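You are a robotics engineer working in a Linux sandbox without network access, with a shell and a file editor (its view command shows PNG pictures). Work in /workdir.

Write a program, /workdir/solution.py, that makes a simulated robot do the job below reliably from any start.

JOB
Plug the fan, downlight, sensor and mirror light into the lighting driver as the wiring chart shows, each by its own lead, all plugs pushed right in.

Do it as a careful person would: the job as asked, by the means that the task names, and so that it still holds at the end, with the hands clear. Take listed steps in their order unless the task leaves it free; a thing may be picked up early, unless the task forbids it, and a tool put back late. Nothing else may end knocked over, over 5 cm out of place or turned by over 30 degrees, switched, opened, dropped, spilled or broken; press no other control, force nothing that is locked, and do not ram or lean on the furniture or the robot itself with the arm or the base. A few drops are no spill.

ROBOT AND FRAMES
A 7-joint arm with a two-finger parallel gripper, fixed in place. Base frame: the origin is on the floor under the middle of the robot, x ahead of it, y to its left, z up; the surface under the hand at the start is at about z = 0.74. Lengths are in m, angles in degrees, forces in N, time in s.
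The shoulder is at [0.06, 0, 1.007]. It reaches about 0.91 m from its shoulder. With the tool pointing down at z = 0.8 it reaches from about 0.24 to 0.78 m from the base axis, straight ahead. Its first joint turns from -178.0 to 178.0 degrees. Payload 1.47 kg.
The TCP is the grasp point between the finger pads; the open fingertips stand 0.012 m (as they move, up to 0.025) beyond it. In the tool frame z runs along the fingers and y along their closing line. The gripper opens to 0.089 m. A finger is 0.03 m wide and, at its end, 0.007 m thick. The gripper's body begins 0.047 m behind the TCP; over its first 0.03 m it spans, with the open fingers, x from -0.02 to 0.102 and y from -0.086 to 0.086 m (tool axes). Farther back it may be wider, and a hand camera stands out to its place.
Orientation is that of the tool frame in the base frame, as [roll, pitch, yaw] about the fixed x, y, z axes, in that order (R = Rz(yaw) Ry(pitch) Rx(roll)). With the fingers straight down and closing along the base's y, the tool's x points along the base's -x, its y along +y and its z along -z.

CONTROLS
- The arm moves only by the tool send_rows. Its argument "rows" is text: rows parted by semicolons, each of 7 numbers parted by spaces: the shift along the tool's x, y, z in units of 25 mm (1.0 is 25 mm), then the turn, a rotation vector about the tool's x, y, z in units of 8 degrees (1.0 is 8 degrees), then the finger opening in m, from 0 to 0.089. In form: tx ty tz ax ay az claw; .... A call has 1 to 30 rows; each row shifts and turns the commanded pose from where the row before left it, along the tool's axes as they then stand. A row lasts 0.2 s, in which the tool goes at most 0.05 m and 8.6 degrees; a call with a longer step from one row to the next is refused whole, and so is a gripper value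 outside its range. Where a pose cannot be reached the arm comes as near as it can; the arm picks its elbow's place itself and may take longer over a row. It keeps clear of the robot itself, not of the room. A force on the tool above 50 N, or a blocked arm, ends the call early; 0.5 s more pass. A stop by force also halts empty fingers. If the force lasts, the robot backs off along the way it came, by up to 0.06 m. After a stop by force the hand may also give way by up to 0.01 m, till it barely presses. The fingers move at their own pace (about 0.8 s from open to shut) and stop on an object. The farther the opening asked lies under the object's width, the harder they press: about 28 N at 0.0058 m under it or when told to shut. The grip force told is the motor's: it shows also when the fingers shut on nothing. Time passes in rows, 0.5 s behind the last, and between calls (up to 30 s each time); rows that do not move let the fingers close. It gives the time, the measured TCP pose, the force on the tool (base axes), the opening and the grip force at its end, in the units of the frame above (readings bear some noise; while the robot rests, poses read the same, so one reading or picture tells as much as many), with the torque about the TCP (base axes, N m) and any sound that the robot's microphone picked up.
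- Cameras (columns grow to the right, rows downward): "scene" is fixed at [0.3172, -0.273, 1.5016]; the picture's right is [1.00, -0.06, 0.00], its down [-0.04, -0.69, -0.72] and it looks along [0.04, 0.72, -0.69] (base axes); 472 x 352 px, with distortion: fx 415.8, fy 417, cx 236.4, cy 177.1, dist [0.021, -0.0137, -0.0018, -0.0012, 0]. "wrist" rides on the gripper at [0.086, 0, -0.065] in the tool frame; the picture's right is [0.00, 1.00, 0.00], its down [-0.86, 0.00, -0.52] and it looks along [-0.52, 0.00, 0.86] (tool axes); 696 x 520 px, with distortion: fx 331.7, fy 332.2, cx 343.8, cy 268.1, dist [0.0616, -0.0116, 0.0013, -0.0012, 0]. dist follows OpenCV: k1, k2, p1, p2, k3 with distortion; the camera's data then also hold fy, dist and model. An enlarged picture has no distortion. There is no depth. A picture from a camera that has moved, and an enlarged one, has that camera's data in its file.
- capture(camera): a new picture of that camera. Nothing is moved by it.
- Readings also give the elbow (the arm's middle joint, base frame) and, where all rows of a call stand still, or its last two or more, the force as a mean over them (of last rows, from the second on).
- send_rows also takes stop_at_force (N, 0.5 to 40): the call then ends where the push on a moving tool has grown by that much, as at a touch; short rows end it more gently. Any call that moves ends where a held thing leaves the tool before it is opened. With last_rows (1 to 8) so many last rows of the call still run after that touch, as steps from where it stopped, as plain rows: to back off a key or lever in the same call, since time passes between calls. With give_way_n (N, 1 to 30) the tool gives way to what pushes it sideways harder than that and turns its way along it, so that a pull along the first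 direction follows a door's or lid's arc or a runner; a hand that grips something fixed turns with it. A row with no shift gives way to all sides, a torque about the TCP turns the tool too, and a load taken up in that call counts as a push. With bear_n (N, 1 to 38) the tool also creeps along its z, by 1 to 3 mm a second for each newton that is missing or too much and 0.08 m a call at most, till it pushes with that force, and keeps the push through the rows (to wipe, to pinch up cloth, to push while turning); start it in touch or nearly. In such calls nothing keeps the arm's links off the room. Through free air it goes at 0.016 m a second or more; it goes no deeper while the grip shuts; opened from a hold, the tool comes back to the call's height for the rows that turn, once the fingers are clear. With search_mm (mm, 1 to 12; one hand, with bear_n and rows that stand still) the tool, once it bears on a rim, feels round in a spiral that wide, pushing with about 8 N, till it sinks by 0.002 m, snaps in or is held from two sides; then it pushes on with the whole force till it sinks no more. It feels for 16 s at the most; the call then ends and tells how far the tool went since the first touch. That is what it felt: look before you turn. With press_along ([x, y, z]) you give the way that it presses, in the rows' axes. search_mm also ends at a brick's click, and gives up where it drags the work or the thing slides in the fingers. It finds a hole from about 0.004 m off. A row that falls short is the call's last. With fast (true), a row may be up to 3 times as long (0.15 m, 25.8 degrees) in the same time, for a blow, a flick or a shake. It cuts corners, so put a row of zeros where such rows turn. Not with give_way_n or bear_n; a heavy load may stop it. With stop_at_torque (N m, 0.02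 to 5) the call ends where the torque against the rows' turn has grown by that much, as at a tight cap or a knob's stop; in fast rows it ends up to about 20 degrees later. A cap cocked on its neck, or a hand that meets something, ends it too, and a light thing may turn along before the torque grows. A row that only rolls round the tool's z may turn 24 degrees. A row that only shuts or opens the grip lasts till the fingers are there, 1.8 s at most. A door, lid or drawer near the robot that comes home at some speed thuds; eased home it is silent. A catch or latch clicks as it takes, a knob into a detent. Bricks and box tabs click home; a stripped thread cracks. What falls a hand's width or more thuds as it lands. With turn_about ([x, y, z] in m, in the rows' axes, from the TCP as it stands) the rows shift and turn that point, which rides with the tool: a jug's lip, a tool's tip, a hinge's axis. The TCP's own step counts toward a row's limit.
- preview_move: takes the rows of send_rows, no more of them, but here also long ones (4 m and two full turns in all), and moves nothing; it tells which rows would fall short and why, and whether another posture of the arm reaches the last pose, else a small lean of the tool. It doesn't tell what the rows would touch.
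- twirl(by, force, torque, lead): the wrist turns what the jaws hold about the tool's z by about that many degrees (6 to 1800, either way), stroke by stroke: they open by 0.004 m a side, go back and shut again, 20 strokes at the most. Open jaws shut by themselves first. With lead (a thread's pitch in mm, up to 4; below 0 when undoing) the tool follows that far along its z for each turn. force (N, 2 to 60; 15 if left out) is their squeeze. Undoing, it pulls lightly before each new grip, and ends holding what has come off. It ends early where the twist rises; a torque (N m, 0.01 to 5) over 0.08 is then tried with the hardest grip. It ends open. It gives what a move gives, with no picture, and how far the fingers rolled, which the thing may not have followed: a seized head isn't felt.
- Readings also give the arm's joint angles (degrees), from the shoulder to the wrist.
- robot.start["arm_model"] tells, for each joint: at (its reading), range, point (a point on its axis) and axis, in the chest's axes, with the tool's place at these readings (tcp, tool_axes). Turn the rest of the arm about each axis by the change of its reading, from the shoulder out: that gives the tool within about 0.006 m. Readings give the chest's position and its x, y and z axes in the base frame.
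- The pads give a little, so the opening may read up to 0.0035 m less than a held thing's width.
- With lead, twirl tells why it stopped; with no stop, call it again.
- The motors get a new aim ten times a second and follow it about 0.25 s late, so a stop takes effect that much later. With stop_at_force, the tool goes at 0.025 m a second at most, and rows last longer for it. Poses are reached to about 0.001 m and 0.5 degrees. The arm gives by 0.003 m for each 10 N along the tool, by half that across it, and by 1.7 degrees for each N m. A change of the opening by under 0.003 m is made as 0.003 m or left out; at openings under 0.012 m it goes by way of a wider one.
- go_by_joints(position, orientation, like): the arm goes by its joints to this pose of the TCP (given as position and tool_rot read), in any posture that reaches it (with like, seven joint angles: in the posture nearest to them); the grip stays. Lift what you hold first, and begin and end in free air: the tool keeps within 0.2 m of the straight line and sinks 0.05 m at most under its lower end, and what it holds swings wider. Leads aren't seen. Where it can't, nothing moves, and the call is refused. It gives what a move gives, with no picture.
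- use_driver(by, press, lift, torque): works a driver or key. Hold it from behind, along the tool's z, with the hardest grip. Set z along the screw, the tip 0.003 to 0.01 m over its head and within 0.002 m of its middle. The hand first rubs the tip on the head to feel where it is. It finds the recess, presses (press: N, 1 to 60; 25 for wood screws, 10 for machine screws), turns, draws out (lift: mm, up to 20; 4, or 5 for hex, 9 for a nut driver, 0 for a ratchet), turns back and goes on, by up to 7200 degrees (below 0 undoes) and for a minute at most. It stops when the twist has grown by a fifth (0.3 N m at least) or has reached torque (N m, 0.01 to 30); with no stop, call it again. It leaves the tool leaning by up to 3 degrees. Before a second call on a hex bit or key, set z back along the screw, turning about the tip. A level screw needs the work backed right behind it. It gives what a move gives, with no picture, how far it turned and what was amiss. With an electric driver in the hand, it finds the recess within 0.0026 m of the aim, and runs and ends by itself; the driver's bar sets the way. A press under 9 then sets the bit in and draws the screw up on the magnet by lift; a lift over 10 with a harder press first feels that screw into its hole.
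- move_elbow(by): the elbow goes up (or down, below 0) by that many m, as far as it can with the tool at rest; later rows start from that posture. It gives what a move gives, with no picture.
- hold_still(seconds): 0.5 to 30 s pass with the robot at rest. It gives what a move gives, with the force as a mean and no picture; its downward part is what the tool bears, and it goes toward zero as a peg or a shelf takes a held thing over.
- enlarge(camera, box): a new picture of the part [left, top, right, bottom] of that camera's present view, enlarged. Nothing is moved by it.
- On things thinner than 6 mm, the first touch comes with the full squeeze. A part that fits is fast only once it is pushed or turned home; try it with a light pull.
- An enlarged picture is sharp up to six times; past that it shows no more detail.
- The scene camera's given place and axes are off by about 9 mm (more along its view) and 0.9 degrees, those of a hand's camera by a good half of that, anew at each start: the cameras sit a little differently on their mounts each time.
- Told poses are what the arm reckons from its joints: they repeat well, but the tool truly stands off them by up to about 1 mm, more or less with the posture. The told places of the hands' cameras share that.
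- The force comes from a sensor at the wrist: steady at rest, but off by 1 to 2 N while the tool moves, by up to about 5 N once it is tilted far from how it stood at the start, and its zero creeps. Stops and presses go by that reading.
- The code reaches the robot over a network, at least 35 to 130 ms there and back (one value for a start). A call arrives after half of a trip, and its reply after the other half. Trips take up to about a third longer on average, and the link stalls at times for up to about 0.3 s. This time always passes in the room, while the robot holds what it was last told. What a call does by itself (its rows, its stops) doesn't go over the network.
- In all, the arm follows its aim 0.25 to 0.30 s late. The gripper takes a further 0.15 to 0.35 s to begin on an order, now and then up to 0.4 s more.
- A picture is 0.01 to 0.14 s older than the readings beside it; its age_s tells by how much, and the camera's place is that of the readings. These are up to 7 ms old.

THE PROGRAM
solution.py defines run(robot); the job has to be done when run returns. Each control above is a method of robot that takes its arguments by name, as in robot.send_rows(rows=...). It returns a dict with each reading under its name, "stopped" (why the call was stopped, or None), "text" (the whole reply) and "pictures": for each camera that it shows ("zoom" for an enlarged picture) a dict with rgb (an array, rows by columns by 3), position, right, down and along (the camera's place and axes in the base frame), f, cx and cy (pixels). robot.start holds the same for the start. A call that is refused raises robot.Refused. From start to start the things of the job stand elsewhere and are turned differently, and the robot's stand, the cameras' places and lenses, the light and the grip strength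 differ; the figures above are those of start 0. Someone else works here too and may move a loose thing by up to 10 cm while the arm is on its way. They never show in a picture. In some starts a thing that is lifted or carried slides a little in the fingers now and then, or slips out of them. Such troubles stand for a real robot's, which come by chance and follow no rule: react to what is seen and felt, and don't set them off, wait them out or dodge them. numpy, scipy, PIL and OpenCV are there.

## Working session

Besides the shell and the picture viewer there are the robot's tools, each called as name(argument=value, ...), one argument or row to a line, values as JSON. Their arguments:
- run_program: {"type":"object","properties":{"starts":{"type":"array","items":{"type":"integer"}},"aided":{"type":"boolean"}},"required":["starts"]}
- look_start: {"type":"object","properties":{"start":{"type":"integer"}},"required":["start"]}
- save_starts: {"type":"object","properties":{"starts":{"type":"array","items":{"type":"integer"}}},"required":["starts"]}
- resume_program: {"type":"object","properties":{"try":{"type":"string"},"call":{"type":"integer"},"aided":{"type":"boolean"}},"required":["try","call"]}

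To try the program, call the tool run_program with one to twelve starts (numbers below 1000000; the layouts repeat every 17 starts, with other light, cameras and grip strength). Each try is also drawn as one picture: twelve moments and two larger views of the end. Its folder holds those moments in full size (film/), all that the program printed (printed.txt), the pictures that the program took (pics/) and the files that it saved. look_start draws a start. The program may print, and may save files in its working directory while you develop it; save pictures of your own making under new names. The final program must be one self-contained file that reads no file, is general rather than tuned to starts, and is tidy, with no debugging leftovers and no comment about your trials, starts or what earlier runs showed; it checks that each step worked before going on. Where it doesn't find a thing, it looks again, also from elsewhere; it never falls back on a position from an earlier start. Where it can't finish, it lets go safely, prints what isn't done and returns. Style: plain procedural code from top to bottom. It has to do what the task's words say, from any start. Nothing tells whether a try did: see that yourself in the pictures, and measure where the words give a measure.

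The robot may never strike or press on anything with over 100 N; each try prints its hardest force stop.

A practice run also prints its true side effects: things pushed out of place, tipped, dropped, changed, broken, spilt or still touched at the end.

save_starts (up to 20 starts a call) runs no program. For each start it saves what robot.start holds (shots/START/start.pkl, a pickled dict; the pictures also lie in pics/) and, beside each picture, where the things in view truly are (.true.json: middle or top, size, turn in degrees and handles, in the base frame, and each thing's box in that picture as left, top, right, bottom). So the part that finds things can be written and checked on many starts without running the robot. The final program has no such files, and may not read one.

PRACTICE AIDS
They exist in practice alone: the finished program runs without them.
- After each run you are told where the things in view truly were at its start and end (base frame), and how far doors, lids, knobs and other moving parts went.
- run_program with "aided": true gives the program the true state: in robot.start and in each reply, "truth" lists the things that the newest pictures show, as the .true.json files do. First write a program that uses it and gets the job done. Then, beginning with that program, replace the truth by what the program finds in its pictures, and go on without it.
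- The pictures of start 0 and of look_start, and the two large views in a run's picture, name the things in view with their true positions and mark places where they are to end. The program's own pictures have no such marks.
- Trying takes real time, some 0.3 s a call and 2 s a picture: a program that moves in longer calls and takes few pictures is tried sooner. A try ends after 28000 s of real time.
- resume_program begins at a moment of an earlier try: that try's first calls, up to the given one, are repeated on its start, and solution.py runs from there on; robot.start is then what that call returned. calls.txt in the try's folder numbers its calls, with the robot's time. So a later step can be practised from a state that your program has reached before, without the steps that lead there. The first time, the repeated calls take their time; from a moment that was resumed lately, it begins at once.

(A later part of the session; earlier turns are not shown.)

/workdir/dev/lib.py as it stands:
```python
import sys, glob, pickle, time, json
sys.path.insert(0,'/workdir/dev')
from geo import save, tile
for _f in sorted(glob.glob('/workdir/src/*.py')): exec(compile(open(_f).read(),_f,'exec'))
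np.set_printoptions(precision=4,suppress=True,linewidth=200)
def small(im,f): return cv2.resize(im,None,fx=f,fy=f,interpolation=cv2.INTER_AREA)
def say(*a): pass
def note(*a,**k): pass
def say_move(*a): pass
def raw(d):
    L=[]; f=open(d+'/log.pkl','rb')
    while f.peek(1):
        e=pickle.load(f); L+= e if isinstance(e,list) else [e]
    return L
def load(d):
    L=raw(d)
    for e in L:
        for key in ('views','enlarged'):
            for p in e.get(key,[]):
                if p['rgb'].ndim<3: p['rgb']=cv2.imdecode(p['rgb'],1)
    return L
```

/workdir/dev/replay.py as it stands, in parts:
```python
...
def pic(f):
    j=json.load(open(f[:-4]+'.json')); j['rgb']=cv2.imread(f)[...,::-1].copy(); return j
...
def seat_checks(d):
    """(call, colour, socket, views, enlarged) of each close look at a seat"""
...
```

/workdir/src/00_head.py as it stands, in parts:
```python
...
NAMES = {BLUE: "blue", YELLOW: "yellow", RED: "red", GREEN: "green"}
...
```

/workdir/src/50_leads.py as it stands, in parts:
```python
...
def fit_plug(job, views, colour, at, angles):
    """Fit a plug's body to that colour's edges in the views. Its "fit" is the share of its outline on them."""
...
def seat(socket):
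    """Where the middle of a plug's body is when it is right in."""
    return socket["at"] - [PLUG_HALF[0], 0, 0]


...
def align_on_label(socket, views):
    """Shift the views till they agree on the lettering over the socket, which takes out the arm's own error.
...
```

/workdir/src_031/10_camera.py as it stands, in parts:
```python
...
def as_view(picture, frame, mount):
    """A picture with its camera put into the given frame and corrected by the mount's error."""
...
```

```bash
cd /workdir && sed -n 960,1430p solution.py
```

```text
    fixed, plans, postures = fixed_points(job, socket["at"]), [], set()
    for grip in clear_grips(job, plug, other_than(plug, points), choices, 0.0005):
        for roll in (0,) if socket["is_port"] else (0, 15, -15):
            posture, seated = (grip["turn"], grip["lean"], grip["roll"], roll), seated_pose(plug, grip, socket, roll)
            strain = wrist_strain(job, *seated)
            if posture not in postures and strain < MOST_STRAIN and hand_gaps(*seated, AJAR, fixed).min() > 0.002:
                postures.add(posture)
                plans.append((grip["cost"] + abs(roll) / 10 + strain / 30, {**grip, "socket_roll": roll}, seated))
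    for _, grip, seated in sorted(plans, key=lambda plan: plan[0])[:30]:
        if can_carry(job, grip, (seated[0] + [0.008, 0, 0], seated[1])):
            return grip
    return None


def crowding(job, colour, spot, places):
    """How bad each place is for the plug at the spot: near other leads, the boxes or the edge, or too far off."""
    points = job["points"]
    own = np.flatnonzero(points[:, 3] == colour)
    others = np.delete(points, own[along_cable(points[own], spot) < 0.16], 0) if len(own) else points
    room = cKDTree(others[:, :2]).query(places[:, :2])[0]
    way = np.linalg.norm((places - spot)[:, :2], axis=1)
    costs = 0.15 * way + np.maximum(0.04 - way, 0) - np.minimum(room, 0.04)
    costs += 0.5 * np.maximum(np.abs(places[:, 0] + 0.145) - 0.035, 0)
    for socket in job["wiring"][colour]:
        costs += socket["plugged"] * np.maximum(np.linalg.norm(places - socket["at"], axis=1) - 0.65 * LEAD_LENGTH, 0)
    return costs


def laying_pose(thing, grip, place, turn):
    """The TCP and angles that lay the held thing down at a place, turned by that much."""
    swing = Rotation.from_euler("z", turn, degrees=True).as_matrix()
    return place + swing @ (grip["position"] - thing["at"]), grip["angles"] + [turn, 0, 0]


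def where_to_lay(job, plug, grip):
    """The pose in which to lay a gripped plug down in the open, if possible turned toward the boxes."""
    places = np.array([[*plug["at"][:2], PLUG_HALF[2]] + distance * level(heading)
                       for distance in (0.03, 0.06, 0.09, 0.12, 0.15) for heading in range(0, 360, 20)])
    costs = crowding(job, plug["colour"], plug["at"], places)
    toward_boxes = -float(np.clip(plug["angles"][0], -45, 45))
    for k, turn in itertools.product(np.argsort(costs)[:10], (toward_boxes, 0.0)):
        position, angles = pose = laying_pose(plug, grip, places[k], turn)
        if clear_way(job, (position + [0, 0, 0.05], angles), pose) and can_carry(job, grip, pose):
            return pose
    return None


def best_hold(job, points, colour, cable, costs):
    """The best place among the lead points for gripping that colour's cable, with its grips; None if there is none.

    The costs tell how unsuited each of the cable's points on the map is."""
    choices = grip_choices(leans=(0, 12, -12), rolls=(0, 10, -10), backs=(0,), openings=(AJAR, 0.016), floors=(-0.002,))
    own = points[(points[:, 3] == colour) & (points[:, 0] > TABLE_FRONT + 0.005), :3]
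    costs, best = costs[cKDTree(cable[:, :2]).query(own[:, :2])[1]], {"cost": 12.0}
    while len(own) and costs.min() < best["cost"]:
        cost, apart = costs.min(), np.linalg.norm(own - own[costs.argmin()], axis=1)
        costs[apart < 0.006] = np.inf
        middle, patch = own[apart < 0.005].mean(0), own[apart < 0.01, :2] - own[apart < 0.01, :2].mean(0)
        along, across = np.linalg.svd(patch)[2]
        if len(patch) >= 8 and np.abs(patch @ across).max() < 0.005:
            hold, marked = {"at": middle, "angles": np.array([bearing(along) % 180, 0, 0])}, points.copy()
            marked[(points[:, 3] == colour) & (np.linalg.norm(points[:, :3] - middle, axis=1) < 0.022), 3] = WANTED
            grips = clear_grips(job, hold, marked, choices, 0.0005)
            if grips and cost + grips[0]["cost"] < best["cost"]:
                best = {**hold, "grips": grips, "cost": cost + grips[0]["cost"]}
    return best if "grips" in best else None


def places_to_lay_out(job, colour, hold, legs):
    """The best places for the hold on a lead, with their costs and its legs' headings, to put its plugs in the open."""
    choices = np.meshgrid(np.arange(-0.25, -0.08, 0.02), np.arange(-0.44, 0.41, 0.02), np.arange(-105, 106, 15))
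    x, y, headings = (part.ravel() for part in choices)
    ends = x + 1j * y
    landing = np.array([leg + along + 1j * aside for leg in legs for along in (-0.01, 0.015)
                        for aside in np.linspace(-0.025, 0.025, 5) * len(legs)])
    landings = ends[:, None] + np.exp(1j * np.radians(headings))[:, None] * landing
    points = job["points"]
    others = np.append(points[points[:, 3] != colour, :2], [[1.0, 0.0]], 0)
    room = cKDTree(others).query(np.stack([landings.real, landings.imag], -1), distance_upper_bound=0.03)[0]
    costs = (4 * np.maximum(1 - room / 0.03, 0) + 40 * np.maximum(np.abs(landings.real + 0.155) - 0.035, 0)).mean(1)
    goal = np.mean([socket["at"] for socket in empty_sockets(job, colour)], 0)
    costs += 3 * np.abs(landings.imag.mean(1) - goal[1]) + 0.3 * (headings * azimuth(job, goal) > 0)
    costs += np.abs(headings) / 300
    swings = np.angle(ends - complex(*shoulder(job)[:2]), deg=True)
    elbows = bearing(job["frame"][1][:, 0]) + swings + (swings - azimuth(job, hold["at"])) / 4
    costs += 0.1 * np.maximum(elbows - MOST_SWING, 0)                   # on a long swing the elbow runs ahead
    for filled in filled_seats(job, colour):
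        costs += 30 * np.maximum(np.hypot(x - filled[0], y - filled[1]) - 0.8 * (LEAD_LENGTH - legs[0]), 0)
    return [(costs[k], np.array([x[k], y[k], 0.0]), headings[k]) for k in np.argsort(costs)[:40]]


def laying_out_way(job, colour, grip, legs, end, heading, angles):
    """The poses by which a lead is lifted till its plugs hang, taken over, and laid out to the end, plugs first."""
    start, short, long, ahead = grip["position"], min(legs), max(legs), level(heading)
    top, first, last = long + 0.09 + FINGERTIP, end + (long + 0.02) * ahead, end + (short + 0.02) * ahead
    way = [start + [0, 0, 0.03], [min(start[0], -0.13), start[1], top / 2],
           [-0.14, np.clip(start[1], -0.33, 0.22), top], first + [0, 0, top], first + [0, 0, top - 0.06]]
    for swing, spare in zip(np.radians([0, 22, 45, 68, 87]), (0.02, 0.005, -0.005, 0.0, 0.02)):
        way.append(last - (short + spare) * np.sin(swing) * ahead + [0, 0, FINGERTIP + (short + spare) * np.cos(swing)])
    way = np.array(way)
    for filled in filled_seats(job, colour):
        slack = max(0.85 * (LEAD_LENGTH - long), np.linalg.norm(way[0] - filled))
        way = filled + (way - filled) * np.minimum(1, slack / np.linalg.norm(way - filled, axis=1, keepdims=True))
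    return [(position, grip["angles"] if k < 3 else angles) for k, position in enumerate(way)]


def plan_laying_out(job, colour, hold, legs, heading):
    """A grip on the hold and the way on from it, for a lead whose legs now have that heading; None if there is none."""
    plans = []
    for cost, end, new_heading in places_to_lay_out(job, colour, hold, legs):
        for grip, whole in itertools.product(best_of_each_posture(hold["grips"]), (0, 360, -360)):
            turn = wrap(new_heading - heading) + whole
            angles = grip["angles"] + [turn, 0, 0]
            strain = max(wrist_strain(job, end + reach * level(new_heading), angles) for reach in (0, max(legs)))
            if strain < 30:
                plans.append((cost + grip["cost"] + strain / 20 + abs(turn) / 400, grip, end, new_heading, angles))
    plans.sort(key=lambda plan: plan[0])
    for _, grip, end, new_heading, angles in (plans[int(k ** 1.8)] for k in range(int(len(plans) ** (1 / 1.8)))):
        way = laying_out_way(job, colour, grip, legs, end, new_heading, angles)
        if within_reach(job, way_into(grip) + way):
            return grip, way
    return None


# ---------------------------------------------------------------- handling the plugs

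def rise(job):
    """Go straight up, if the tool is too low to travel."""
    position = tool_pose(job)[0]
    if position[2] < TRAVEL_HEIGHT:
        move(job, [position[0], position[1], TRAVEL_HEIGHT])


def let_go(job, opening=AJAR):
    """Open the fingers and draw them back along their own length."""
    set_claw(job, opening)
    position, angles = tool_pose(job)
    move(job, position - 0.05 * tool_axes(*angles)[:, 2], step=0.01, stop_at_force=SNAG_FORCE)
    rise(job)
    job["claw"] = AJAR


def reach_for(job, grip):
    """Bring the hand over a grip."""
    job["claw"] = grip["opening"]
    return all(move(job, *pose) for pose in way_into(grip)[:2])


def close_on(job, grip, least, most):
    """Lower the hand gently into a grip and shut it. Unless it then holds something of that width, it lets go."""
    job["grips"].append(grip["position"])
    move(job, grip["position"] - 0.04 * tool_axes(*grip["angles"])[:, 2], grip["angles"], step=0.02)
    move(job, grip["position"], grip["angles"], step=0.004, stop_at_force=TOUCH_FORCE)
    short = np.linalg.norm(tool_pose(job)[0] - grip["position"])
    allowed = np.clip(grip["beyond"] + 0.001, 0.002, 0.0055) - min(grip["floor"], 0)
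    held = short < allowed and least < set_claw(job, 0.0) < most
    if not held:
        let_go(job, grip["opening"])
    return held


def still_there(job, plug):
    """Whether the hand camera shows the plug where it was measured."""
    view = look(job)
    body = grid([-0.011, -0.004, 0], [0.002, 0, 0], [0, 0.002, 0], 12, 5)
    marks = colours_at(job, view, plug["at"] + body @ plug_axes(plug["angles"]).T)
    return np.sum(marks == plug["colour"]) >= 3 * np.sum(marks == BARE)


def pick_up(job, plug, grip):
    """Grip the plug, provided that it still lies where it was measured."""
    widest = 0.0205 if abs(plug["angles"][2]) > 12 else 0.0175
    if reach_for(job, grip) and still_there(job, plug) and close_on(job, grip, 0.012, widest):
        grip["position"], grip["angles"] = tool_pose(job)
        return True
    rise(job)
    return False


def haul(job, position, angles=None):
    """Move slowly with a lead in the hand: on after a passing tug, but not if the lead stays caught or slips out."""
    before = np.array(job["reading"]["contact_force"])
    for _ in range(3):
        if move(job, position, angles, step=0.02, stop_at_force=SNAG_FORCE):
            return True
        reading = job["reading"]
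        if "force" not in str(reading["stopped"]) or np.linalg.norm(reading["contact_force"] - before) > 2:
            break
    return False


def carry(job, position, angles):
    """Take the held plug up, over and down to a pose."""
    return all(haul(job, *pose) for pose in carrying_way(tool_pose(job), (position, angles)))


def lay_down(job, height):
    """Lower what the hand holds till it touches or the TCP is at that height, and let go."""
    position, angles = tool_pose(job)
    for x in np.arange(position[0], position[0] - 0.1, -0.02):
        if clear_way(job, ([x, *position[1:]], angles), ([x, position[1], height], angles)):
            haul(job, [x, *position[1:]])
            move(job, [*tool_pose(job)[0][:2], height], step=0.004, stop_at_force=TOUCH_FORCE)
            break
    let_go(job)


def press(job, force, rows, **options):
    """Bear on the socket with that force."""
    ahead = [float(part) for part in tool_axes(*tool_pose(job)[1])[0]]
    send(job, [[0, 0, 0, 0, 0, 0, job["claw"]]] * rows, bear_n=force, press_along=ahead, **options)


def push_home(job, position, angles):
    """Push the held plug into its socket, feeling for the hole if need be. Tells whether it snapped in."""
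    job["heard"] = ""
    move(job, position + [0.004, 0, 0], angles, step=0.001, stop_at_force=5)
    for search in (0, 4, 7):
        if (search and "snap" in job["heard"]) or job["reading"]["grip_width"] < 0.01:
            break
        if search:
            press(job, 20, 3, search_mm=search)
        press(job, PUSH_FORCE + search, 8)
        press(job, 1, 6)
    off = tool_pose(job)[0] - position
    return "snap" in job["heard"] and "pop" not in job["heard"] and np.linalg.norm(off[1:]) < 0.012


def plug_in(job, sighting):
    """Pick the plug up and put it into its socket; if it won't go in, lay it down again. Tells whether it tried."""
    plug, socket = sighting["plug"], sighting["socket"]
    grip = plug and grip_for_plugging(job, plug, sighting["near"], socket)
    if not grip:
        return False
    if not pick_up(job, plug, grip):
        return True
    position, angles = seated_pose(plug, grip, socket, grip["socket_roll"])
    table_level = grip["position"][2] - plug["at"][2] + PLUG_HALF[2]
    if (plug["at"] + plug_axes(plug["angles"])[:, 0] * (PLUG_HALF[0] + PIN_LENGTH))[0] > -0.002:
        haul(job, grip["position"] - level(plug["angles"][0]) * 0.015)
    if carry(job, position - [0.03, 0, 0], angles) and haul(job, position - [0.018, 0, 0], angles):
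        if push_home(job, position, angles):
            socket["plugged"] = True
            let_go(job)
            return True
        move(job, tool_pose(job)[0] - [0.03, 0, 0], step=0.003, stop_at_force=25)
        laying = where_to_lay(job, {**plug, "at": seat(socket), "angles": np.zeros(3)},
                              {**grip, "position": position, "angles": angles})
        if laying is not None:
            carry(job, laying[0] + [0, 0, 0.02], laying[1])
    lay_down(job, table_level)
    return True


def press_in(job, colour, socket):
    """Measure a plug that has been put in, and push it home again if a pull on its lead has drawn it back.

    If in doubt it is pushed once. Tells whether the plug was left alone."""
    views, enlarged = look_closely(job, socket["at"] + [-0.008, 0, 0.008])
    aligned = align_on_label(socket, enlarged)
    plug = fit_plug(job, enlarged, colour, seat(socket), np.zeros(3))
    sure = aligned and plug["fit"] > 0.6
    if plug["fit"] <= 0.6:
        plug["at"], plug["angles"] = seat(socket), np.zeros(3)
    socket["stands_out"] = seat(socket)[0] - plug["at"][0] > (MOST_GAP if sure else 2 * MOST_GAP)
    if socket["presses"] >= (3 if socket["stands_out"] else 0 if sure else 1):
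        return True
    socket["presses"] += 1
    others = {**job, "sockets": [other for other in job["sockets"] if other is not socket]}
    grip = grip_for_plugging(others, plug, lead_points(job, views, plug["at"], 0.06), socket)
    if grip and pick_up(job, plug, grip):
        press(job, PUSH_FORCE, 8)
        press(job, 1, 6)
        let_go(job)
    return False


def shift_plug(job, sighting):
    """Take an awkward plug by any part of its body, and lay it in the open. Tells whether it tried."""
    plug = sighting["plug"]
    if plug is None:
        return False
    choices = grip_choices(leans=(0, 15, -15), rolls=(0, 10, -10, 20, -20, 28, -28),
                           backs=(0.004, -0.005, 0.013, -0.014, 0.021, -0.022),
                           openings=(AJAR, 0.019), floors=(0.001, 0.0048))
    grips = clear_grips(job, plug, other_than(plug, sighting["near"]), choices, -0.002)
    for grip in best_of_each_posture(grips)[:6]:
        laying = within_reach(job, way_into(grip)) and where_to_lay(job, plug, grip)
        if laying:
            if pick_up(job, plug, grip):
                position, angles = grip["position"], grip["angles"]
                drawn_out = position - level(plug["angles"][0]) * np.sign(grip["back"]) * 0.035 + [0, 0, 0.003]
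                if abs(grip["back"]) > 0.01 and clear_way(job, (position, angles), (drawn_out, angles)):
                    haul(job, drawn_out)
                carry(job, laying[0] + [0, 0, 0.02], laying[1])
                lay_down(job, laying[0][2])
            return True
    return False


def lay_out(job, colour):
    """Lift a lead by its cable, off and from under the others, and lay it on top with its plugs in the open.

    A lead with both plugs loose is taken by its middle, else near the loose plug. Tells whether it tried."""
    cable, lengths = job["leads"][colour]["cable"], job["leads"][colour]["lengths"]
    whole = not filled_seats(job, colour)
    if len(cable) < 20:
        return False
    costs = 60 * np.abs(lengths - LEAD_LENGTH / 2) if whole else 20 * np.abs(lengths - 0.09) + 20 * (lengths < 0.035)
    costs += sum(4 * np.exp(-(np.linalg.norm((cable - tried)[:, :2], axis=1) / 0.025) ** 2) for tried in job["holds"])
    rough = best_hold(job, job["points"] - [0, 0, 0.004, 0], colour, cable, costs)
    spot = rough["at"] if rough else cable[costs.argmin()]
    job["holds"].append(spot)
    views, _ = look_closely(job, spot)
    near = np.concatenate([lead_points(job, views, spot, 0.07), pins_and_boots(job, views[-1], spot)])
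    hold = best_hold(job, near, colour, cable, costs + 20 * (np.abs(cable - spot)[:, :2].max(1) > 0.04))
    if hold is None:
        return False
    apart = np.linalg.norm((cable - hold["at"])[:, :2], axis=1)
    length = lengths[apart.argmin()]
    legs = [length - 0.017, LEAD_LENGTH - length - 0.017] if whole else [length]
    heading = hold["angles"][0] + 90 * whole
    toward_plugs = cable[(apart < apart.min() + 0.1) & (lengths <= length)].mean(0) - hold["at"]
    heading += 180 * (toward_plugs @ level(heading) < 0)
    plan = plan_laying_out(job, colour, hold, legs, heading)
    if plan is None:
        return False
    grip, way = plan
    if reach_for(job, grip) and close_on(job, grip, 0.001, 0.006):
        set_claw(job, CABLE_WIDTH / 2)                  # the hardest grip would squeeze the cable out at the fingertips
        if all(haul(job, *pose) for pose in way):
            job["on_top"] = colour
        lay_down(job, FINGERTIP + CABLE_WIDTH / 2)
    rise(job)
    return True


# ---------------------------------------------------------------- what to do next

def lies_badly(job, colour):
    """Whether a loose plug of that lead is hidden, or the whole lead lies near the boxes or under a lead that is in.

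    A lead that hangs over the table's edge doesn't count: it is safer to plug in its other end first."""
    spots, points = job["leads"][colour]["spots"], job["points"]
    if len(spots) < len(empty_sockets(job, colour)):
        return not job["leads"][colour]["hangs"]
    if filled_seats(job, colour):
        return False
    foremost = max(spot[0] for spot in spots)
    if job["on_top"] == colour:
        return foremost > -0.06
    tied = points[np.isin(points[:, 3], [other for other in job["wiring"] if filled_seats(job, other)]), :2]
    return foremost > -0.11 or cKDTree(points[points[:, 3] == colour, :2]).query(tied)[0].min(initial=1) < 0.012


def hindrance(job, colour):
    """How far this lead, once it is plugged in, would lie over the other loose leads toward their middles."""
    left, right = (socket["at"][:2] for socket in job["wiring"][colour])
    bend = (left + right) / 2 - [np.sqrt(max(LEAD_LENGTH ** 2 - np.sum((left - right) ** 2), 0)) / 2, 0]
    course = cKDTree(np.concatenate([np.linspace(end, bend, 40) for end in (left, right)]))
    others = [lead for other, lead in job["leads"].items() if other != colour and empty_sockets(job, other)]
    covered = [lead["lengths"][course.query(lead["cable"][:, :2])[0] < 0.02].max(initial=0) for lead in others]
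    return sum((2 * length / LEAD_LENGTH) ** 2 for length in covered)


def next_lead(job):
    """The lead to work on: one that is begun, else the handiest and least hindering. One that keeps failing waits."""
    colours = [colour for colour in job["wiring"] if empty_sockets(job, colour)]
    return min(colours, default=None,
               key=lambda colour: (job["steps"][colour] // 9, len(empty_sockets(job, colour)), colour != job["on_top"],
                                   hindrance(job, colour) + 0.6 * lies_badly(job, colour)))


def socket_for(job, colour, spot, spots, middle):
    """The socket for the plug at the spot, chosen so that the lead's two legs won't cross."""
    sockets = sorted(empty_sockets(job, colour), key=lambda socket: -socket["at"][1])
    others = [other for other in spots if other is not spot]
    if len(sockets) == 2 and others:
        return sockets[int(np.cross(others[0] - spot, middle - spot)[2] > 0)]
    return min(sockets, key=lambda socket: np.linalg.norm(socket["at"] - spot))


def sight_plug(job, colour, spot, spots):
    """Look closely at a spot: gives the plug there, if it is made out, the leads round it and its socket."""
    points = job["points"]
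    middle = np.append(points[points[:, 3] == colour, :3], [spot], 0).mean(0)
    views, enlarged = look_closely(job, spot)
    plug = measure_plug(job, views, enlarged, colour, spot)
    under = np.array([*plug["at"][:2], PLUG_HALF[2]]) if plug else spot
    near = np.concatenate([lead_points(job, views, spot, 0.06), pins_and_boots(job, views[-1], under)])
    if plug:
        outward = bearing(plug["at"] - middle)
        plug["angles"][0] = outward + wrap(plug["angles"][0] - outward)
    return {"plug": plug, "near": near, "socket": socket_for(job, colour, spot, spots, middle)}


def work_on(job, colour):
    """Do one thing for a lead: plug in one of its plugs, or else bring them to where they can be gripped.

    Each way of going about it comes later the more often it has been tried."""
    job["steps"][colour] += 1
    job["on_top"] = colour if job["on_top"] == colour else None
    spots, sightings = job["leads"][colour]["spots"], {}
    options = [((-1.0 if lies_badly(job, colour) else 0.7) + 0.3 * job["laid_out"][colour], None, lay_out)]
    for (k, spot), (act, delay) in itertools.product(enumerate(spots), ((plug_in, 0.0), (shift_plug, 1.5))):
        tried = sum(earlier is act and np.linalg.norm(spot - place) < 0.015 for earlier, place in job["tries"])
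        options.append((tried + delay + 0.05 * k, k, act))
    for _, k, act in sorted(options, key=lambda option: option[0]):
        if act is lay_out:
            job["laid_out"][colour] += 1
            if lay_out(job, colour) or lay_out(job, colour):
                return
        else:
            sightings[k] = sightings.get(k) or sight_plug(job, colour, spots[k], spots)
            if act(job, sightings[k]):
                job["tries"].append((act, spots[k]))
                return
    job["steps"][colour] += 3


def wire_up(job):
    """Work on the leads till all plugs are in and have passed the check, or the steps are used up."""
    ends = [(colour, socket) for colour, sockets in job["wiring"].items() for socket in sockets]
    ends.sort(key=lambda end: end[1]["at"][1])
    for _ in range(MOST_STEPS):
        look_over_table(job)
        colour = next_lead(job)
        if colour is not None:
            work_on(job, colour)
        elif all([press_in(job, *end) for end in ends]):
            return


def report(job):
    """Print what isn't done."""
    if not job["wiring"]:
        print("Not done: nothing is plugged in.")
        return
    left = [(colour, socket) for colour, sockets in job["wiring"].items() for socket in sockets
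            if socket["stands_out"] or not socket["plugged"]]
    for colour, socket in left:
        where = "the driver" if socket["is_port"] else "its fitting"
        print(f"Not done: the {NAMES[colour]} lead isn't plugged right into {where}.")
    if not left:
        print("All eight plugs are in, as the chart shows.")


def run(robot):
    tool = Rotation.from_euler("xyz", robot.start["tool_rot"], degrees=True).as_matrix()
    eye = np.subtract(robot.start["pictures"]["wrist"]["position"], robot.start["position"]) @ tool
    job = {"robot": robot, "reading": robot.start, "heard": "", "claw": AJAR,
           "frame": BASE_FRAME, "eye": eye, "mount": np.zeros(6), "sockets": [], "wiring": None,
           "steps": dict.fromkeys(NAMES, 0), "laid_out": dict.fromkeys(NAMES, 0), "on_top": None,
           "tries": [], "grips": [], "holds": []}
    try:
        if not survey(job):
            print("The driver and the eight sockets weren't found.")
        elif not read_chart(job):
            print("The wiring chart couldn't be read.")
        else:
            wire_up(job)
            look_at(job, np.zeros(3), np.array([-0.22, 0.0, 0.42]))         # ends with the hand well clear
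    except robot.Refused as refusal:
        print("The robot refused a call:", refusal)
        if job["claw"] < CABLE_WIDTH:
            lay_down(job, FINGERTIP + CABLE_WIDTH / 2)
    report(job)
```

View /workdir/runs/032_start518/film.png

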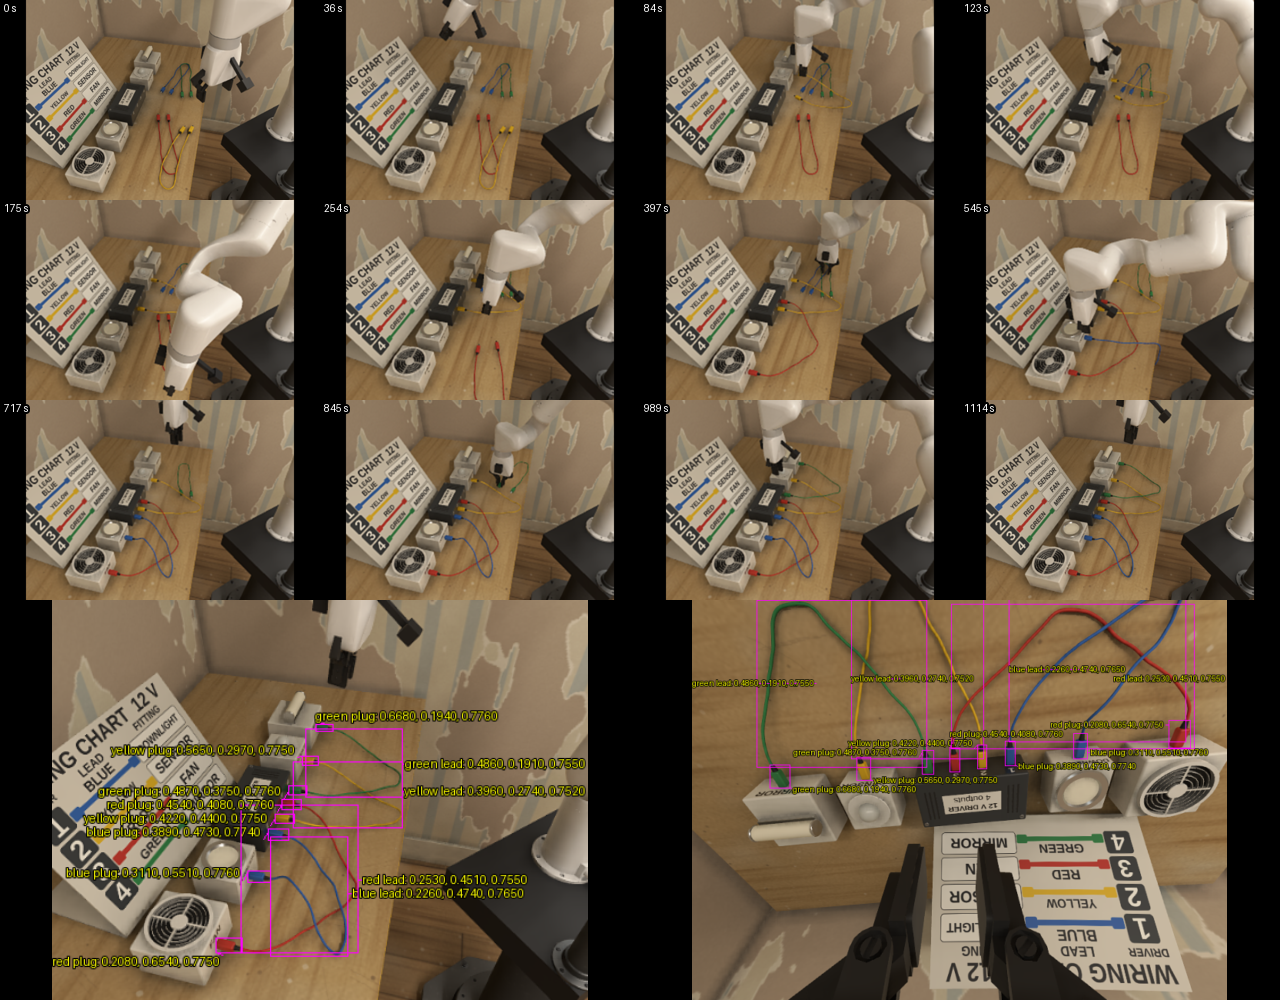

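```bash
cd /workdir && ls runs/032_start518 && ls runs/032_start518/pics | tail -30 && tail -60 runs/032_start518/calls.txt | cut -c1-220 && cat dev/replay.py
```

```text
calls.txt
film
film.png
pics
printed.txt
solution.py
699_wrist.json
699_wrist.png
700_zoom.json
700_zoom.png
703_wrist.json
703_wrist.png
704_zoom.json
704_zoom.png
706_wrist.json
706_wrist.png
707_zoom.json
707_zoom.png
709_wrist.json
709_wrist.png
710_zoom.json
710_zoom.png
712_wrist.json
712_wrist.png
713_zoom.json
713_zoom.png
715_wrist.json
715_wrist.png
716_zoom.json
716_zoom.png
718_wrist.json
718_wrist.png
719_zoom.json
719_zoom.png
721_wrist.json
721_wrist.png
605 1065.0 s enlarge
606 1066.6 s send_rows
607 1066.8 s capture
608 1066.9 s enlarge
609 1068.6 s send_rows
610 1068.8 s capture
611 1068.9 s enlarge
612 1070.8 s send_rows
613 1071.0 s capture
614 1071.2 s enlarge
615 1073.3 s send_rows
616 1073.5 s capture
617 1073.6 s enlarge
618 1075.6 s send_rows
619 1075.8 s capture
620 1075.9 s enlarge
621 1078.8 s send_rows
622 1078.9 s capture
623 1079.1 s enlarge
624 1080.4 s send_rows
625 1080.6 s capture
626 1080.7 s enlarge
627 1082.7 s send_rows
628 1082.8 s capture
629 1083.0 s enlarge
630 1085.1 s send_rows
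631 1085.2 s capture
632 1085.4 s enlarge
633 1086.7 s send_rows
634 1086.9 s capture
635 1087.0 s enlarge
636 1089.7 s send_rows
637 1089.9 s capture
638 1090.0 s enlarge
639 1092.8 s send_rows
640 1093.0 s capture
641 1093.1 s enlarge
642 1094.5 s send_rows
643 1094.6 s capture
644 1094.8 s enlarge
645 1097.5 s send_rows
646 1097.6 s capture
647 1097.8 s enlarge
648 1099.8 s send_rows
649 1100.0 s capture
650 1100.1 s enlarge
651 1101.5 s send_rows
652 1101.6 s capture
653 1101.8 s enlarge
654 1104.0 s send_rows
655 1104.1 s capture
656 1104.3 s enlarge
657 1106.8 s send_rows
658 1107.0 s capture
659 1107.1 s enlarge
660 1109.5 s send_rows
661 1109.7 s capture
662 1109.8 s enlarge
663 1113.9 s send_rows
664 1114.0 s capture
exec(open('/workdir/dev/lib.py').read())
import os
def index(d): return sorted((int(os.path.basename(f).split('_')[0]),os.path.basename(f).split('_')[1][:-4],f) for f in glob.glob(d+'/pics/*.png'))
def pic(f):
    j=json.load(open(f[:-4]+'.json')); j['rgb']=cv2.imread(f)[...,::-1].copy(); return j
def surveyed(d):
    I=index(d); W=[f for n,c,f in I if c=='wrist'][1:]
    job={'mount':np.zeros(6),'sockets':[]}
    for k,f in enumerate(W):
        p=pic(f); fr=driver_frame(p)
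        if fr is not None: break
    view=as_view(p,fr,job['mount']); tint,inside=sample(view,chroma(view['rgb']),grid([-0.04,0.25,0],[0,-0.005,0],[-0.005,0,0],100,30))
    job['frame'],job['table_colour']=fr,np.median(tint[inside],0)
    P=[pic(f) for f in W[k+1:k+10]]
    for wp in (False,True): job['error']=calibrate(job,gather_holes(job,P,wp))
    S=job['sockets']; job['wiring']={BLUE:[S[2],S[1]],YELLOW:[S[3],S[6]],RED:[S[4],S[0]],GREEN:[S[5],S[7]]}
    return job,I
def seat_checks(d):
    """(call, colour, socket, views, enlarged) of each close look at a seat"""
    job,I=surveyed(d); out=[]
    Z=[k for k,(n,c,f) in enumerate(I) if c=='zoom']
    for a in range(0,len(Z),3):
        ks=Z[a:a+3]
        js=[json.load(open(I[k][2][:-4]+'.json')) for k in ks]
        vs=[as_view({**j,'rgb':np.zeros((2,2,3))},job['frame'],job['mount']) for j in js]
        size=cv2.imread(I[ks[0]][2]).shape[:2][::-1] if a==0 else size
        for colour,ss in job['wiring'].items():
            for s in ss:
                if sum(np.abs(project(v,seat(s))-np.array(size)/2).max()<25 for v in vs)>=2: out.append((I[ks[0]][0],colour,s,[I[k-1][2] for k in ks],[I[k][2] for k in ks]))
    return job,out
```

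```bash
cd /workdir && cat dev/lib.py | head -30; sed -i 's/project(v,seat(s))-np.array(size)\/2).max()<25/project(v,s["at"]+[-0.008,0,0.008])-np.array(size)\/2).max()<25/' dev/replay.py && cat > dev/t_seat6.py <<'EOF'
exec(open('/workdir/dev/replay.py').read())
import sys
from multiprocessing import Pool
def one(d):
    job,out=seat_checks(d); lines=[]
    for n,colour,s,vs,zs in out:
        Z=[as_view(pic(f),job['frame'],job['mount']) for f in zs]
        al=align_on_label(s,Z)
        p=fit_plug(job,Z,colour,seat(s),np.zeros(3))
        off=(p['at']-seat(s))*1000
        lines.append(f"{n:4d} {NAMES[colour]:6s} y={s['at'][1]*1000:5.0f} al={int(al)} fit={p['fit']:.2f} gap={-off[0]:5.2f} dy={off[1]:5.2f} dz={off[2]:5.2f} ang={np.round(p['angles'],1)}")
    return d,lines
if __name__=='__main__':
    with Pool(6) as P:
        for d,lines in P.map(one,sorted(glob.glob('/workdir/runs/'+sys.argv[1]+'*'))):
            print(d); print('\n'.join(lines))
EOF
nproc; timeout 550 python3 dev/t_seat6.py 032_start51[38]
```

```text
import sys, glob, pickle, time, json
sys.path.insert(0,'/workdir/dev')
from geo import save, tile
for _f in sorted(glob.glob('/workdir/src/*.py')): exec(compile(open(_f).read(),_f,'exec'))
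np.set_printoptions(precision=4,suppress=True,linewidth=200)
def small(im,f): return cv2.resize(im,None,fx=f,fy=f,interpolation=cv2.INTER_AREA)
def say(*a): pass
def note(*a,**k): pass
def say_move(*a): pass
def raw(d):
    L=[]; f=open(d+'/log.pkl','rb')
    while f.peek(1):
        e=pickle.load(f); L+= e if isinstance(e,list) else [e]
    return L
def load(d):
    L=raw(d)
    for e in L:
        for key in ('views','enlarged'):
            for p in e.get(key,[]):
                if p['rgb'].ndim<3: p['rgb']=cv2.imdecode(p['rgb'],1)
    return L
2
/workdir/runs/032_start513
 509 green  y= -325 al=1 fit=0.91 gap= 0.20 dy= 0.79 dz= 0.79 ang=[0.2 0.7 0.9]
 518 yellow y= -180 al=1 fit=0.88 gap= 0.17 dy=-0.60 dz= 1.43 ang=[ 0.3 -1.4  0.3]
 527 green  y=  -69 al=1 fit=0.90 gap= 0.45 dy=-0.51 dz=-0.64 ang=[0.5 4.  0.3]
 536 red    y=  -23 al=1 fit=0.88 gap=-0.16 dy=-0.00 dz= 0.65 ang=[-0.1  0.9  0.3]
 545 yellow y=   23 al=1 fit=0.90 gap= 0.30 dy=-0.02 dz= 1.10 ang=[-0.7  0.   0.2]
 554 blue   y=   69 al=1 fit=0.84 gap=-0.24 dy=-0.02 dz= 0.81 ang=[-0.4  1.7  0.1]
 563 blue   y=  180 al=1 fit=0.92 gap= 0.00 dy=-0.54 dz= 0.52 ang=[-0.   1.4  0.4]
 573 red    y=  325 al=1 fit=0.91 gap= 0.01 dy=-0.28 dz= 0.37 ang=[0.2 0.1 1.8]
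/workdir/runs/032_start518
 555 green  y= -325 al=1 fit=0.84 gap=-0.10 dy= 0.60 dz= 0.34 ang=[ 0.3  0.7 -3.3]
 564 yellow y= -180 al=1 fit=0.91 gap= 0.14 dy=-0.48 dz= 0.34 ang=[-0.4  0.8  0.5]
 573 green  y=  -69 al=1 fit=0.88 gap=-0.24 dy=-0.30 dz= 0.45 ang=[0.1 0.8 0.8]
 583 red    y=  -23 al=1 fit=0.88 gap=-0.27 dy=-0.31 dz= 0.56 ang=[-0.3  0.7  1.4]
 592 yellow y=   23 al=1 fit=0.91 gap=-0.02 dy=-0.44 dz= 0.12 ang=[0.  1.8 0.9]
 601 blue   y=   69 al=1 fit=0.92 gap= 0.40 dy=-0.50 dz=-0.50 ang=[-0.2  4.8  1.2]
 610 blue   y=  180 al=1 fit=0.91 gap= 1.50 dy=-0.67 dz= 1.09 ang=[ 0.3 -0.7 -1.2]
 631 red    y=  325 al=1 fit=0.82 gap=-0.24 dy= 0.10 dz= 0.02 ang=[0.4 0.7 7. ]
 649 green  y= -325 al=1 fit=0.88 gap=-0.13 dy=-0.74 dz= 0.38 ang=[ 0.   0.7 -2.8]
 658 yellow y= -180 al=1 fit=0.91 gap= 0.21 dy=-0.39 dz= 0.33 ang=[-0.4  0.9  0.5]
 667 green  y=  -69 al=1 fit=0.88 gap=-0.33 dy=-0.76 dz= 0.87 ang=[0.  1.  0.2]
 676 red    y=  -23 al=1 fit=0.88 gap=-0.22 dy=-0.33 dz= 0.67 ang=[-0.2  0.9  0.7]
 685 yellow y=   23 al=1 fit=0.91 gap= 0.00 dy=-0.55 dz= 0.51 ang=[0.  1.9 0.5]
 694 blue   y=   69 al=1 fit=0.92 gap= 0.36 dy=-0.39 dz=-0.41 ang=[-0.2  4.6  0.8]
 704 blue   y=  180 al=1 fit=0.91 gap=-0.21 dy=-0.63 dz= 0.64 ang=[0.  0.9 0.6]
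 713 red    y=  325 al=1 fit=0.83 gap=-0.21 dy= 0.09 dz= 0.01 ang=[0.4 0.6 6.6]
```

```bash
cd /workdir && cp solution.py dev/solution_032.py && cp -r src src_032 && cat dev/common.py | head -60; cat dev/build.sh; ls dev; (timeout 560 python3 dev/t_seat6.py 032_start > view/seats032.txt; awk '{ if ($0 ~ /ang=/) { split($0,a,"ang="); gsub(/[\[\]]/,"",a[2]); n=split(a[2],b," "); match($0,/gap= *-?[0-9.]+/); g=substr($0,RSTART+4,RLENGTH-4)+0; if (b[2]>2.5||b[2]<-2.5||b[1]>2.5||b[1]<-2.5||g>0.5||$0~/al=0/) print } else print }' view/seats032.txt)
```

```text
import pickle, time, traceback
import resource
LOG=[]; PK=open('log.pkl','wb'); TXT=open('log.txt','w')
np.set_printoptions(precision=3,suppress=True,linewidth=200)
def note(job,kind,**k):
    e=dict(kind=kind,frame=job['frame'],mount=job['mount'],table_colour=job.get('table_colour'),plugged=[s['at'] for s in job['sockets'] if s.get('plugged')],time=job['reading']['time_s'],**k)
    for key in ('views','enlarged'):
        if key in e: e[key]=[{**p,'rgb':cv2.imencode('.png',np.asarray(p['rgb']))[1]} for p in e[key]]
    if kind=='map': 
        so=[{**s,'pictures':[]} for s in job['sockets']]; wi={c:[so[[t is s for t in job['sockets']].index(True)] for s in ss] for c,ss in job['wiring'].items()}
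        e['state']=pickle.dumps({**{q:job[q] for q in ('frame','mount','eye','table_colour')},'sockets':so,'wiring':wi})
    pickle.dump(e,PK); PK.flush(); LOG.append({'kind':kind})
def say(*a): print(*[np.round(x,1) if isinstance(x,np.ndarray) else round(float(x),4) if isinstance(x,float) else x for x in a],file=TXT,flush=True)
def say_move(job,position,angles,options):
    p,a=tool_pose(job); r=job['reading']
    if options.get('stop_at_force') in (4,5): return
    loose=position[2]>0.12
    if r['stopped'] or np.linalg.norm(p-position)>(0.04 if loose else 0.004) or np.abs(a-angles).max()>(15 if loose else 3):
        I=lambda v:np.rint(v).astype(int).tolist()
        say('   MOVE',I(np.array(position)*1000),I(angles),'got',I(p*1000),I(a),'F',I(r['contact_force']),r['grip_width'],'J',I(r['joint angles']),str(r["stopped"])[16:70],r.get('heard',''))
def grip_text(g): return ' '.join(f"{q[:2]}={g[q]*(1000 if q in ('back','opening','beyond','floor') else 1):.3g}" for q in ('turn','lean','roll','back','opening','floor','socket_roll','beyond','touch') if q in g)
real_run=run
def run(robot):
    t=time.time()
    try: real_run(robot)
    except Exception: say(traceback.format_exc()); print(traceback.format_exc()[-300:])
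    finally: say('MB',resource.getrusage(0).ru_maxrss//1024,'cpu',round(time.process_time()),'real',round(time.time()-t),'maps',sum(e['kind']=='map' for e in LOG))
#!/bin/bash
cd /workdir; python3 - "$@" <<'PY'
import glob,sys
parts=[open(f).read().strip('\n') for f in sorted(glob.glob('src/*.py'))+sys.argv[1:]]
open('solution.py','w').write('\n\n\n'.join(parts)+'\n')
PY
python3 -m py_compile solution.py
J.pkl
ba0.py
build.sh
col0.py
common.py
edit.py
final.py
geo.py
head.py
lib.py
maps.py
maps2.py
odd.sh
plug0.py
probe_block.py
replay.py
run_collect.py
run_naive.py
run_r1.py
run_reach.py
run_survey.py
solution_032.py
steps.py
t_bright.py
t_chart.py
t_close.py
t_close2.py
t_cross.py
t_driver.py
t_ends.py
t_first.py
t_geo.py
t_ghost.py
t_hand.py
t_hover.py
t_layouts.py
t_mask.py
t_nose.py
t_plan.py
t_replay.py
t_room.py
t_scene.py
t_seat.py
t_seat2.py
t_seat3.py
t_seat4.py
t_seat5.py
t_seat6.py
t_share.py
t_survey.py
x5.pkl
x_creep.py
x_find.py
x_lift.py
x_slide.py
x_var.py
/workdir/runs/032_start510
 516 yellow y= -179 al=1 fit=0.91 gap= 0.50 dy=-0.72 dz= 0.21 ang=[0.2 2.7 1. ]
 534 red    y=  -23 al=1 fit=0.88 gap= 0.04 dy= 0.27 dz=-0.05 ang=[-0.   2.7  0.9]
/workdir/runs/032_start511
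/workdir/runs/032_start512
 571 yellow y=   23 al=1 fit=0.92 gap= 0.58 dy=-0.26 dz= 0.51 ang=[0.2 3.7 2.4]
 580 blue   y=   69 al=0 fit=0.58 gap=-1.97 dy=-0.17 dz= 1.29 ang=[  0.5   0.4 -21.5]
 668 yellow y=   23 al=0 fit=0.80 gap= 0.33 dy=-0.33 dz= 0.89 ang=[-0.1  2.6  3.7]
 764 yellow y=   23 al=1 fit=0.89 gap= 0.01 dy=-0.07 dz= 1.50 ang=[-0.1  3.2  3.1]
 774 blue   y=   69 al=0 fit=0.74 gap=-3.51 dy=-0.98 dz= 2.09 ang=[-0.1  1.3  2.7]
 783 blue   y=  180 al=0 fit=0.69 gap=-2.39 dy=-0.25 dz=-0.13 ang=[-0.9 -5.5  8.2]
 861 yellow y=   23 al=1 fit=0.91 gap= 0.15 dy=-0.37 dz= 0.96 ang=[-0.1  2.8  3.1]
 870 blue   y=   69 al=0 fit=0.79 gap=-2.94 dy=-0.60 dz= 1.86 ang=[0.1 0.5 0.1]
/workdir/runs/032_start513
 527 green  y=  -69 al=1 fit=0.90 gap= 0.45 dy=-0.51 dz=-0.64 ang=[0.5 4.  0.3]
/workdir/runs/032_start514
/workdir/runs/032_start515
/workdir/runs/032_start516
/workdir/runs/032_start517
/workdir/runs/032_start518
 601 blue   y=   69 al=1 fit=0.92 gap= 0.40 dy=-0.50 dz=-0.50 ang=[-0.2  4.8  1.2]
 610 blue   y=  180 al=1 fit=0.91 gap= 1.50 dy=-0.67 dz= 1.09 ang=[ 0.3 -0.7 -1.2]
 694 blue   y=   69 al=1 fit=0.92 gap= 0.36 dy=-0.39 dz=-0.41 ang=[-0.2  4.6  0.8]
/workdir/runs/032_start519
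/workdir/runs/032_start520
/workdir/runs/032_start521
```

```bash
cd /workdir && grep -A40 start512 view/seats032.txt | sed -n 1,36p; python3 - <<'EOF'
exec(open('/workdir/dev/replay.py').read())
d='/workdir/runs/032_start512'
job,out=seat_checks(d)
ims=[]
for n,c,s,vs,zs in out:
    if n in (580,774,783,668):
        ims.append(np.hstack([cv2.resize(cv2.imread(f),(420,314)) for f in zs]))
cv2.imwrite('/workdir/view/a.png',np.vstack(ims))
EOF
```

```text
/workdir/runs/032_start512
 535 green  y= -325 al=1 fit=0.84 gap= 0.07 dy= 1.14 dz= 0.82 ang=[ 0.4 -0.3  4.2]
 544 yellow y= -180 al=1 fit=0.84 gap= 0.31 dy=-1.54 dz= 2.12 ang=[-0.2  0.1  2.4]
 553 green  y=  -69 al=1 fit=0.88 gap=-0.52 dy= 0.44 dz= 2.24 ang=[-0.4  1.3  2.7]
 562 red    y=  -23 al=1 fit=0.91 gap=-0.12 dy=-0.30 dz= 1.51 ang=[-0.4  1.6  2.7]
 571 yellow y=   23 al=1 fit=0.92 gap= 0.58 dy=-0.26 dz= 0.51 ang=[0.2 3.7 2.4]
 580 blue   y=   69 al=0 fit=0.58 gap=-1.97 dy=-0.17 dz= 1.29 ang=[  0.5   0.4 -21.5]
 602 blue   y=  180 al=1 fit=0.91 gap=-0.16 dy= 0.29 dz= 0.86 ang=[0.1 0.6 5.2]
 611 red    y=  326 al=1 fit=0.82 gap=-0.04 dy= 0.79 dz=-0.06 ang=[ 1.2 -0.8 -0.7]
 631 green  y= -325 al=1 fit=0.82 gap= 0.20 dy=-2.36 dz= 3.73 ang=[-0.   0.3  2.9]
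 641 yellow y= -180 al=1 fit=0.83 gap=-0.16 dy=-1.35 dz= 2.66 ang=[-0.2 -0.5  3. ]
 650 green  y=  -69 al=1 fit=0.87 gap=-0.32 dy=-0.18 dz= 1.46 ang=[-0.2  0.8  2.7]
 659 red    y=  -23 al=1 fit=0.91 gap=-0.09 dy=-0.55 dz= 1.89 ang=[-0.3  1.7  2.3]
 668 yellow y=   23 al=0 fit=0.80 gap= 0.33 dy=-0.33 dz= 0.89 ang=[-0.1  2.6  3.7]
 689 blue   y=   69 al=1 fit=0.88 gap=-0.54 dy=-1.28 dz= 2.24 ang=[-0.2  1.2  3.2]
 698 blue   y=  180 al=1 fit=0.91 gap=-0.24 dy= 0.08 dz= 0.82 ang=[0.1 0.5 3.3]
 708 red    y=  326 al=1 fit=0.82 gap= 0.00 dy= 0.37 dz=-0.04 ang=[ 1.2 -0.9 -1.8]
 728 green  y= -325 al=1 fit=0.84 gap= 0.11 dy=-0.92 dz= 1.88 ang=[0.3 0.4 3.2]
 737 yellow y= -180 al=1 fit=0.85 gap= 0.03 dy=-1.25 dz= 1.52 ang=[-0.  -0.6  3.1]
 746 green  y=  -69 al=1 fit=0.88 gap=-0.39 dy=-0.21 dz= 1.51 ang=[-0.2  0.7  3.1]
 755 red    y=  -23 al=1 fit=0.91 gap=-0.07 dy=-0.48 dz= 1.54 ang=[-0.5  2.1  3.2]
 764 yellow y=   23 al=1 fit=0.89 gap= 0.01 dy=-0.07 dz= 1.50 ang=[-0.1  3.2  3.1]
 774 blue   y=   69 al=0 fit=0.74 gap=-3.51 dy=-0.98 dz= 2.09 ang=[-0.1  1.3  2.7]
 783 blue   y=  180 al=0 fit=0.69 gap=-2.39 dy=-0.25 dz=-0.13 ang=[-0.9 -5.5  8.2]
 804 red    y=  326 al=1 fit=0.82 gap= 0.06 dy=-0.95 dz=-0.38 ang=[ 1.  -0.6 -2.6]
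 824 green  y= -325 al=1 fit=0.84 gap= 0.19 dy=-1.16 dz= 2.05 ang=[0.1 0.5 3.3]
 834 yellow y= -180 al=1 fit=0.85 gap= 0.04 dy=-1.10 dz= 1.80 ang=[-0.  -0.4  2.9]
 843 green  y=  -69 al=1 fit=0.88 gap=-0.40 dy=-0.08 dz= 1.27 ang=[-0.1  1.1  2.4]
 852 red    y=  -23 al=1 fit=0.91 gap=-0.07 dy=-0.43 dz= 1.48 ang=[-0.3  1.7  2.9]
 861 yellow y=   23 al=1 fit=0.91 gap= 0.15 dy=-0.37 dz= 0.96 ang=[-0.1  2.8  3.1]
 870 blue   y=   69 al=0 fit=0.79 gap=-2.94 dy=-0.60 dz= 1.86 ang=[0.1 0.5 0.1]
 879 blue   y=  180 al=1 fit=0.91 gap=-0.22 dy= 0.31 dz= 1.22 ang=[-1.  -0.3  6.9]
 888 red    y=  326 al=1 fit=0.82 gap= 0.01 dy=-1.42 dz= 0.71 ang=[ 1.1 -0.9 -2.4]
/workdir/runs/032_start513
 509 green  y= -325 al=1 fit=0.91 gap= 0.20 dy= 0.79 dz= 0.79 ang=[0.2 0.7 0.9]
 518 yellow y= -180 al=1 fit=0.88 gap= 0.17 dy=-0.60 dz= 1.43 ang=[ 0.3 -1.4  0.3]
```

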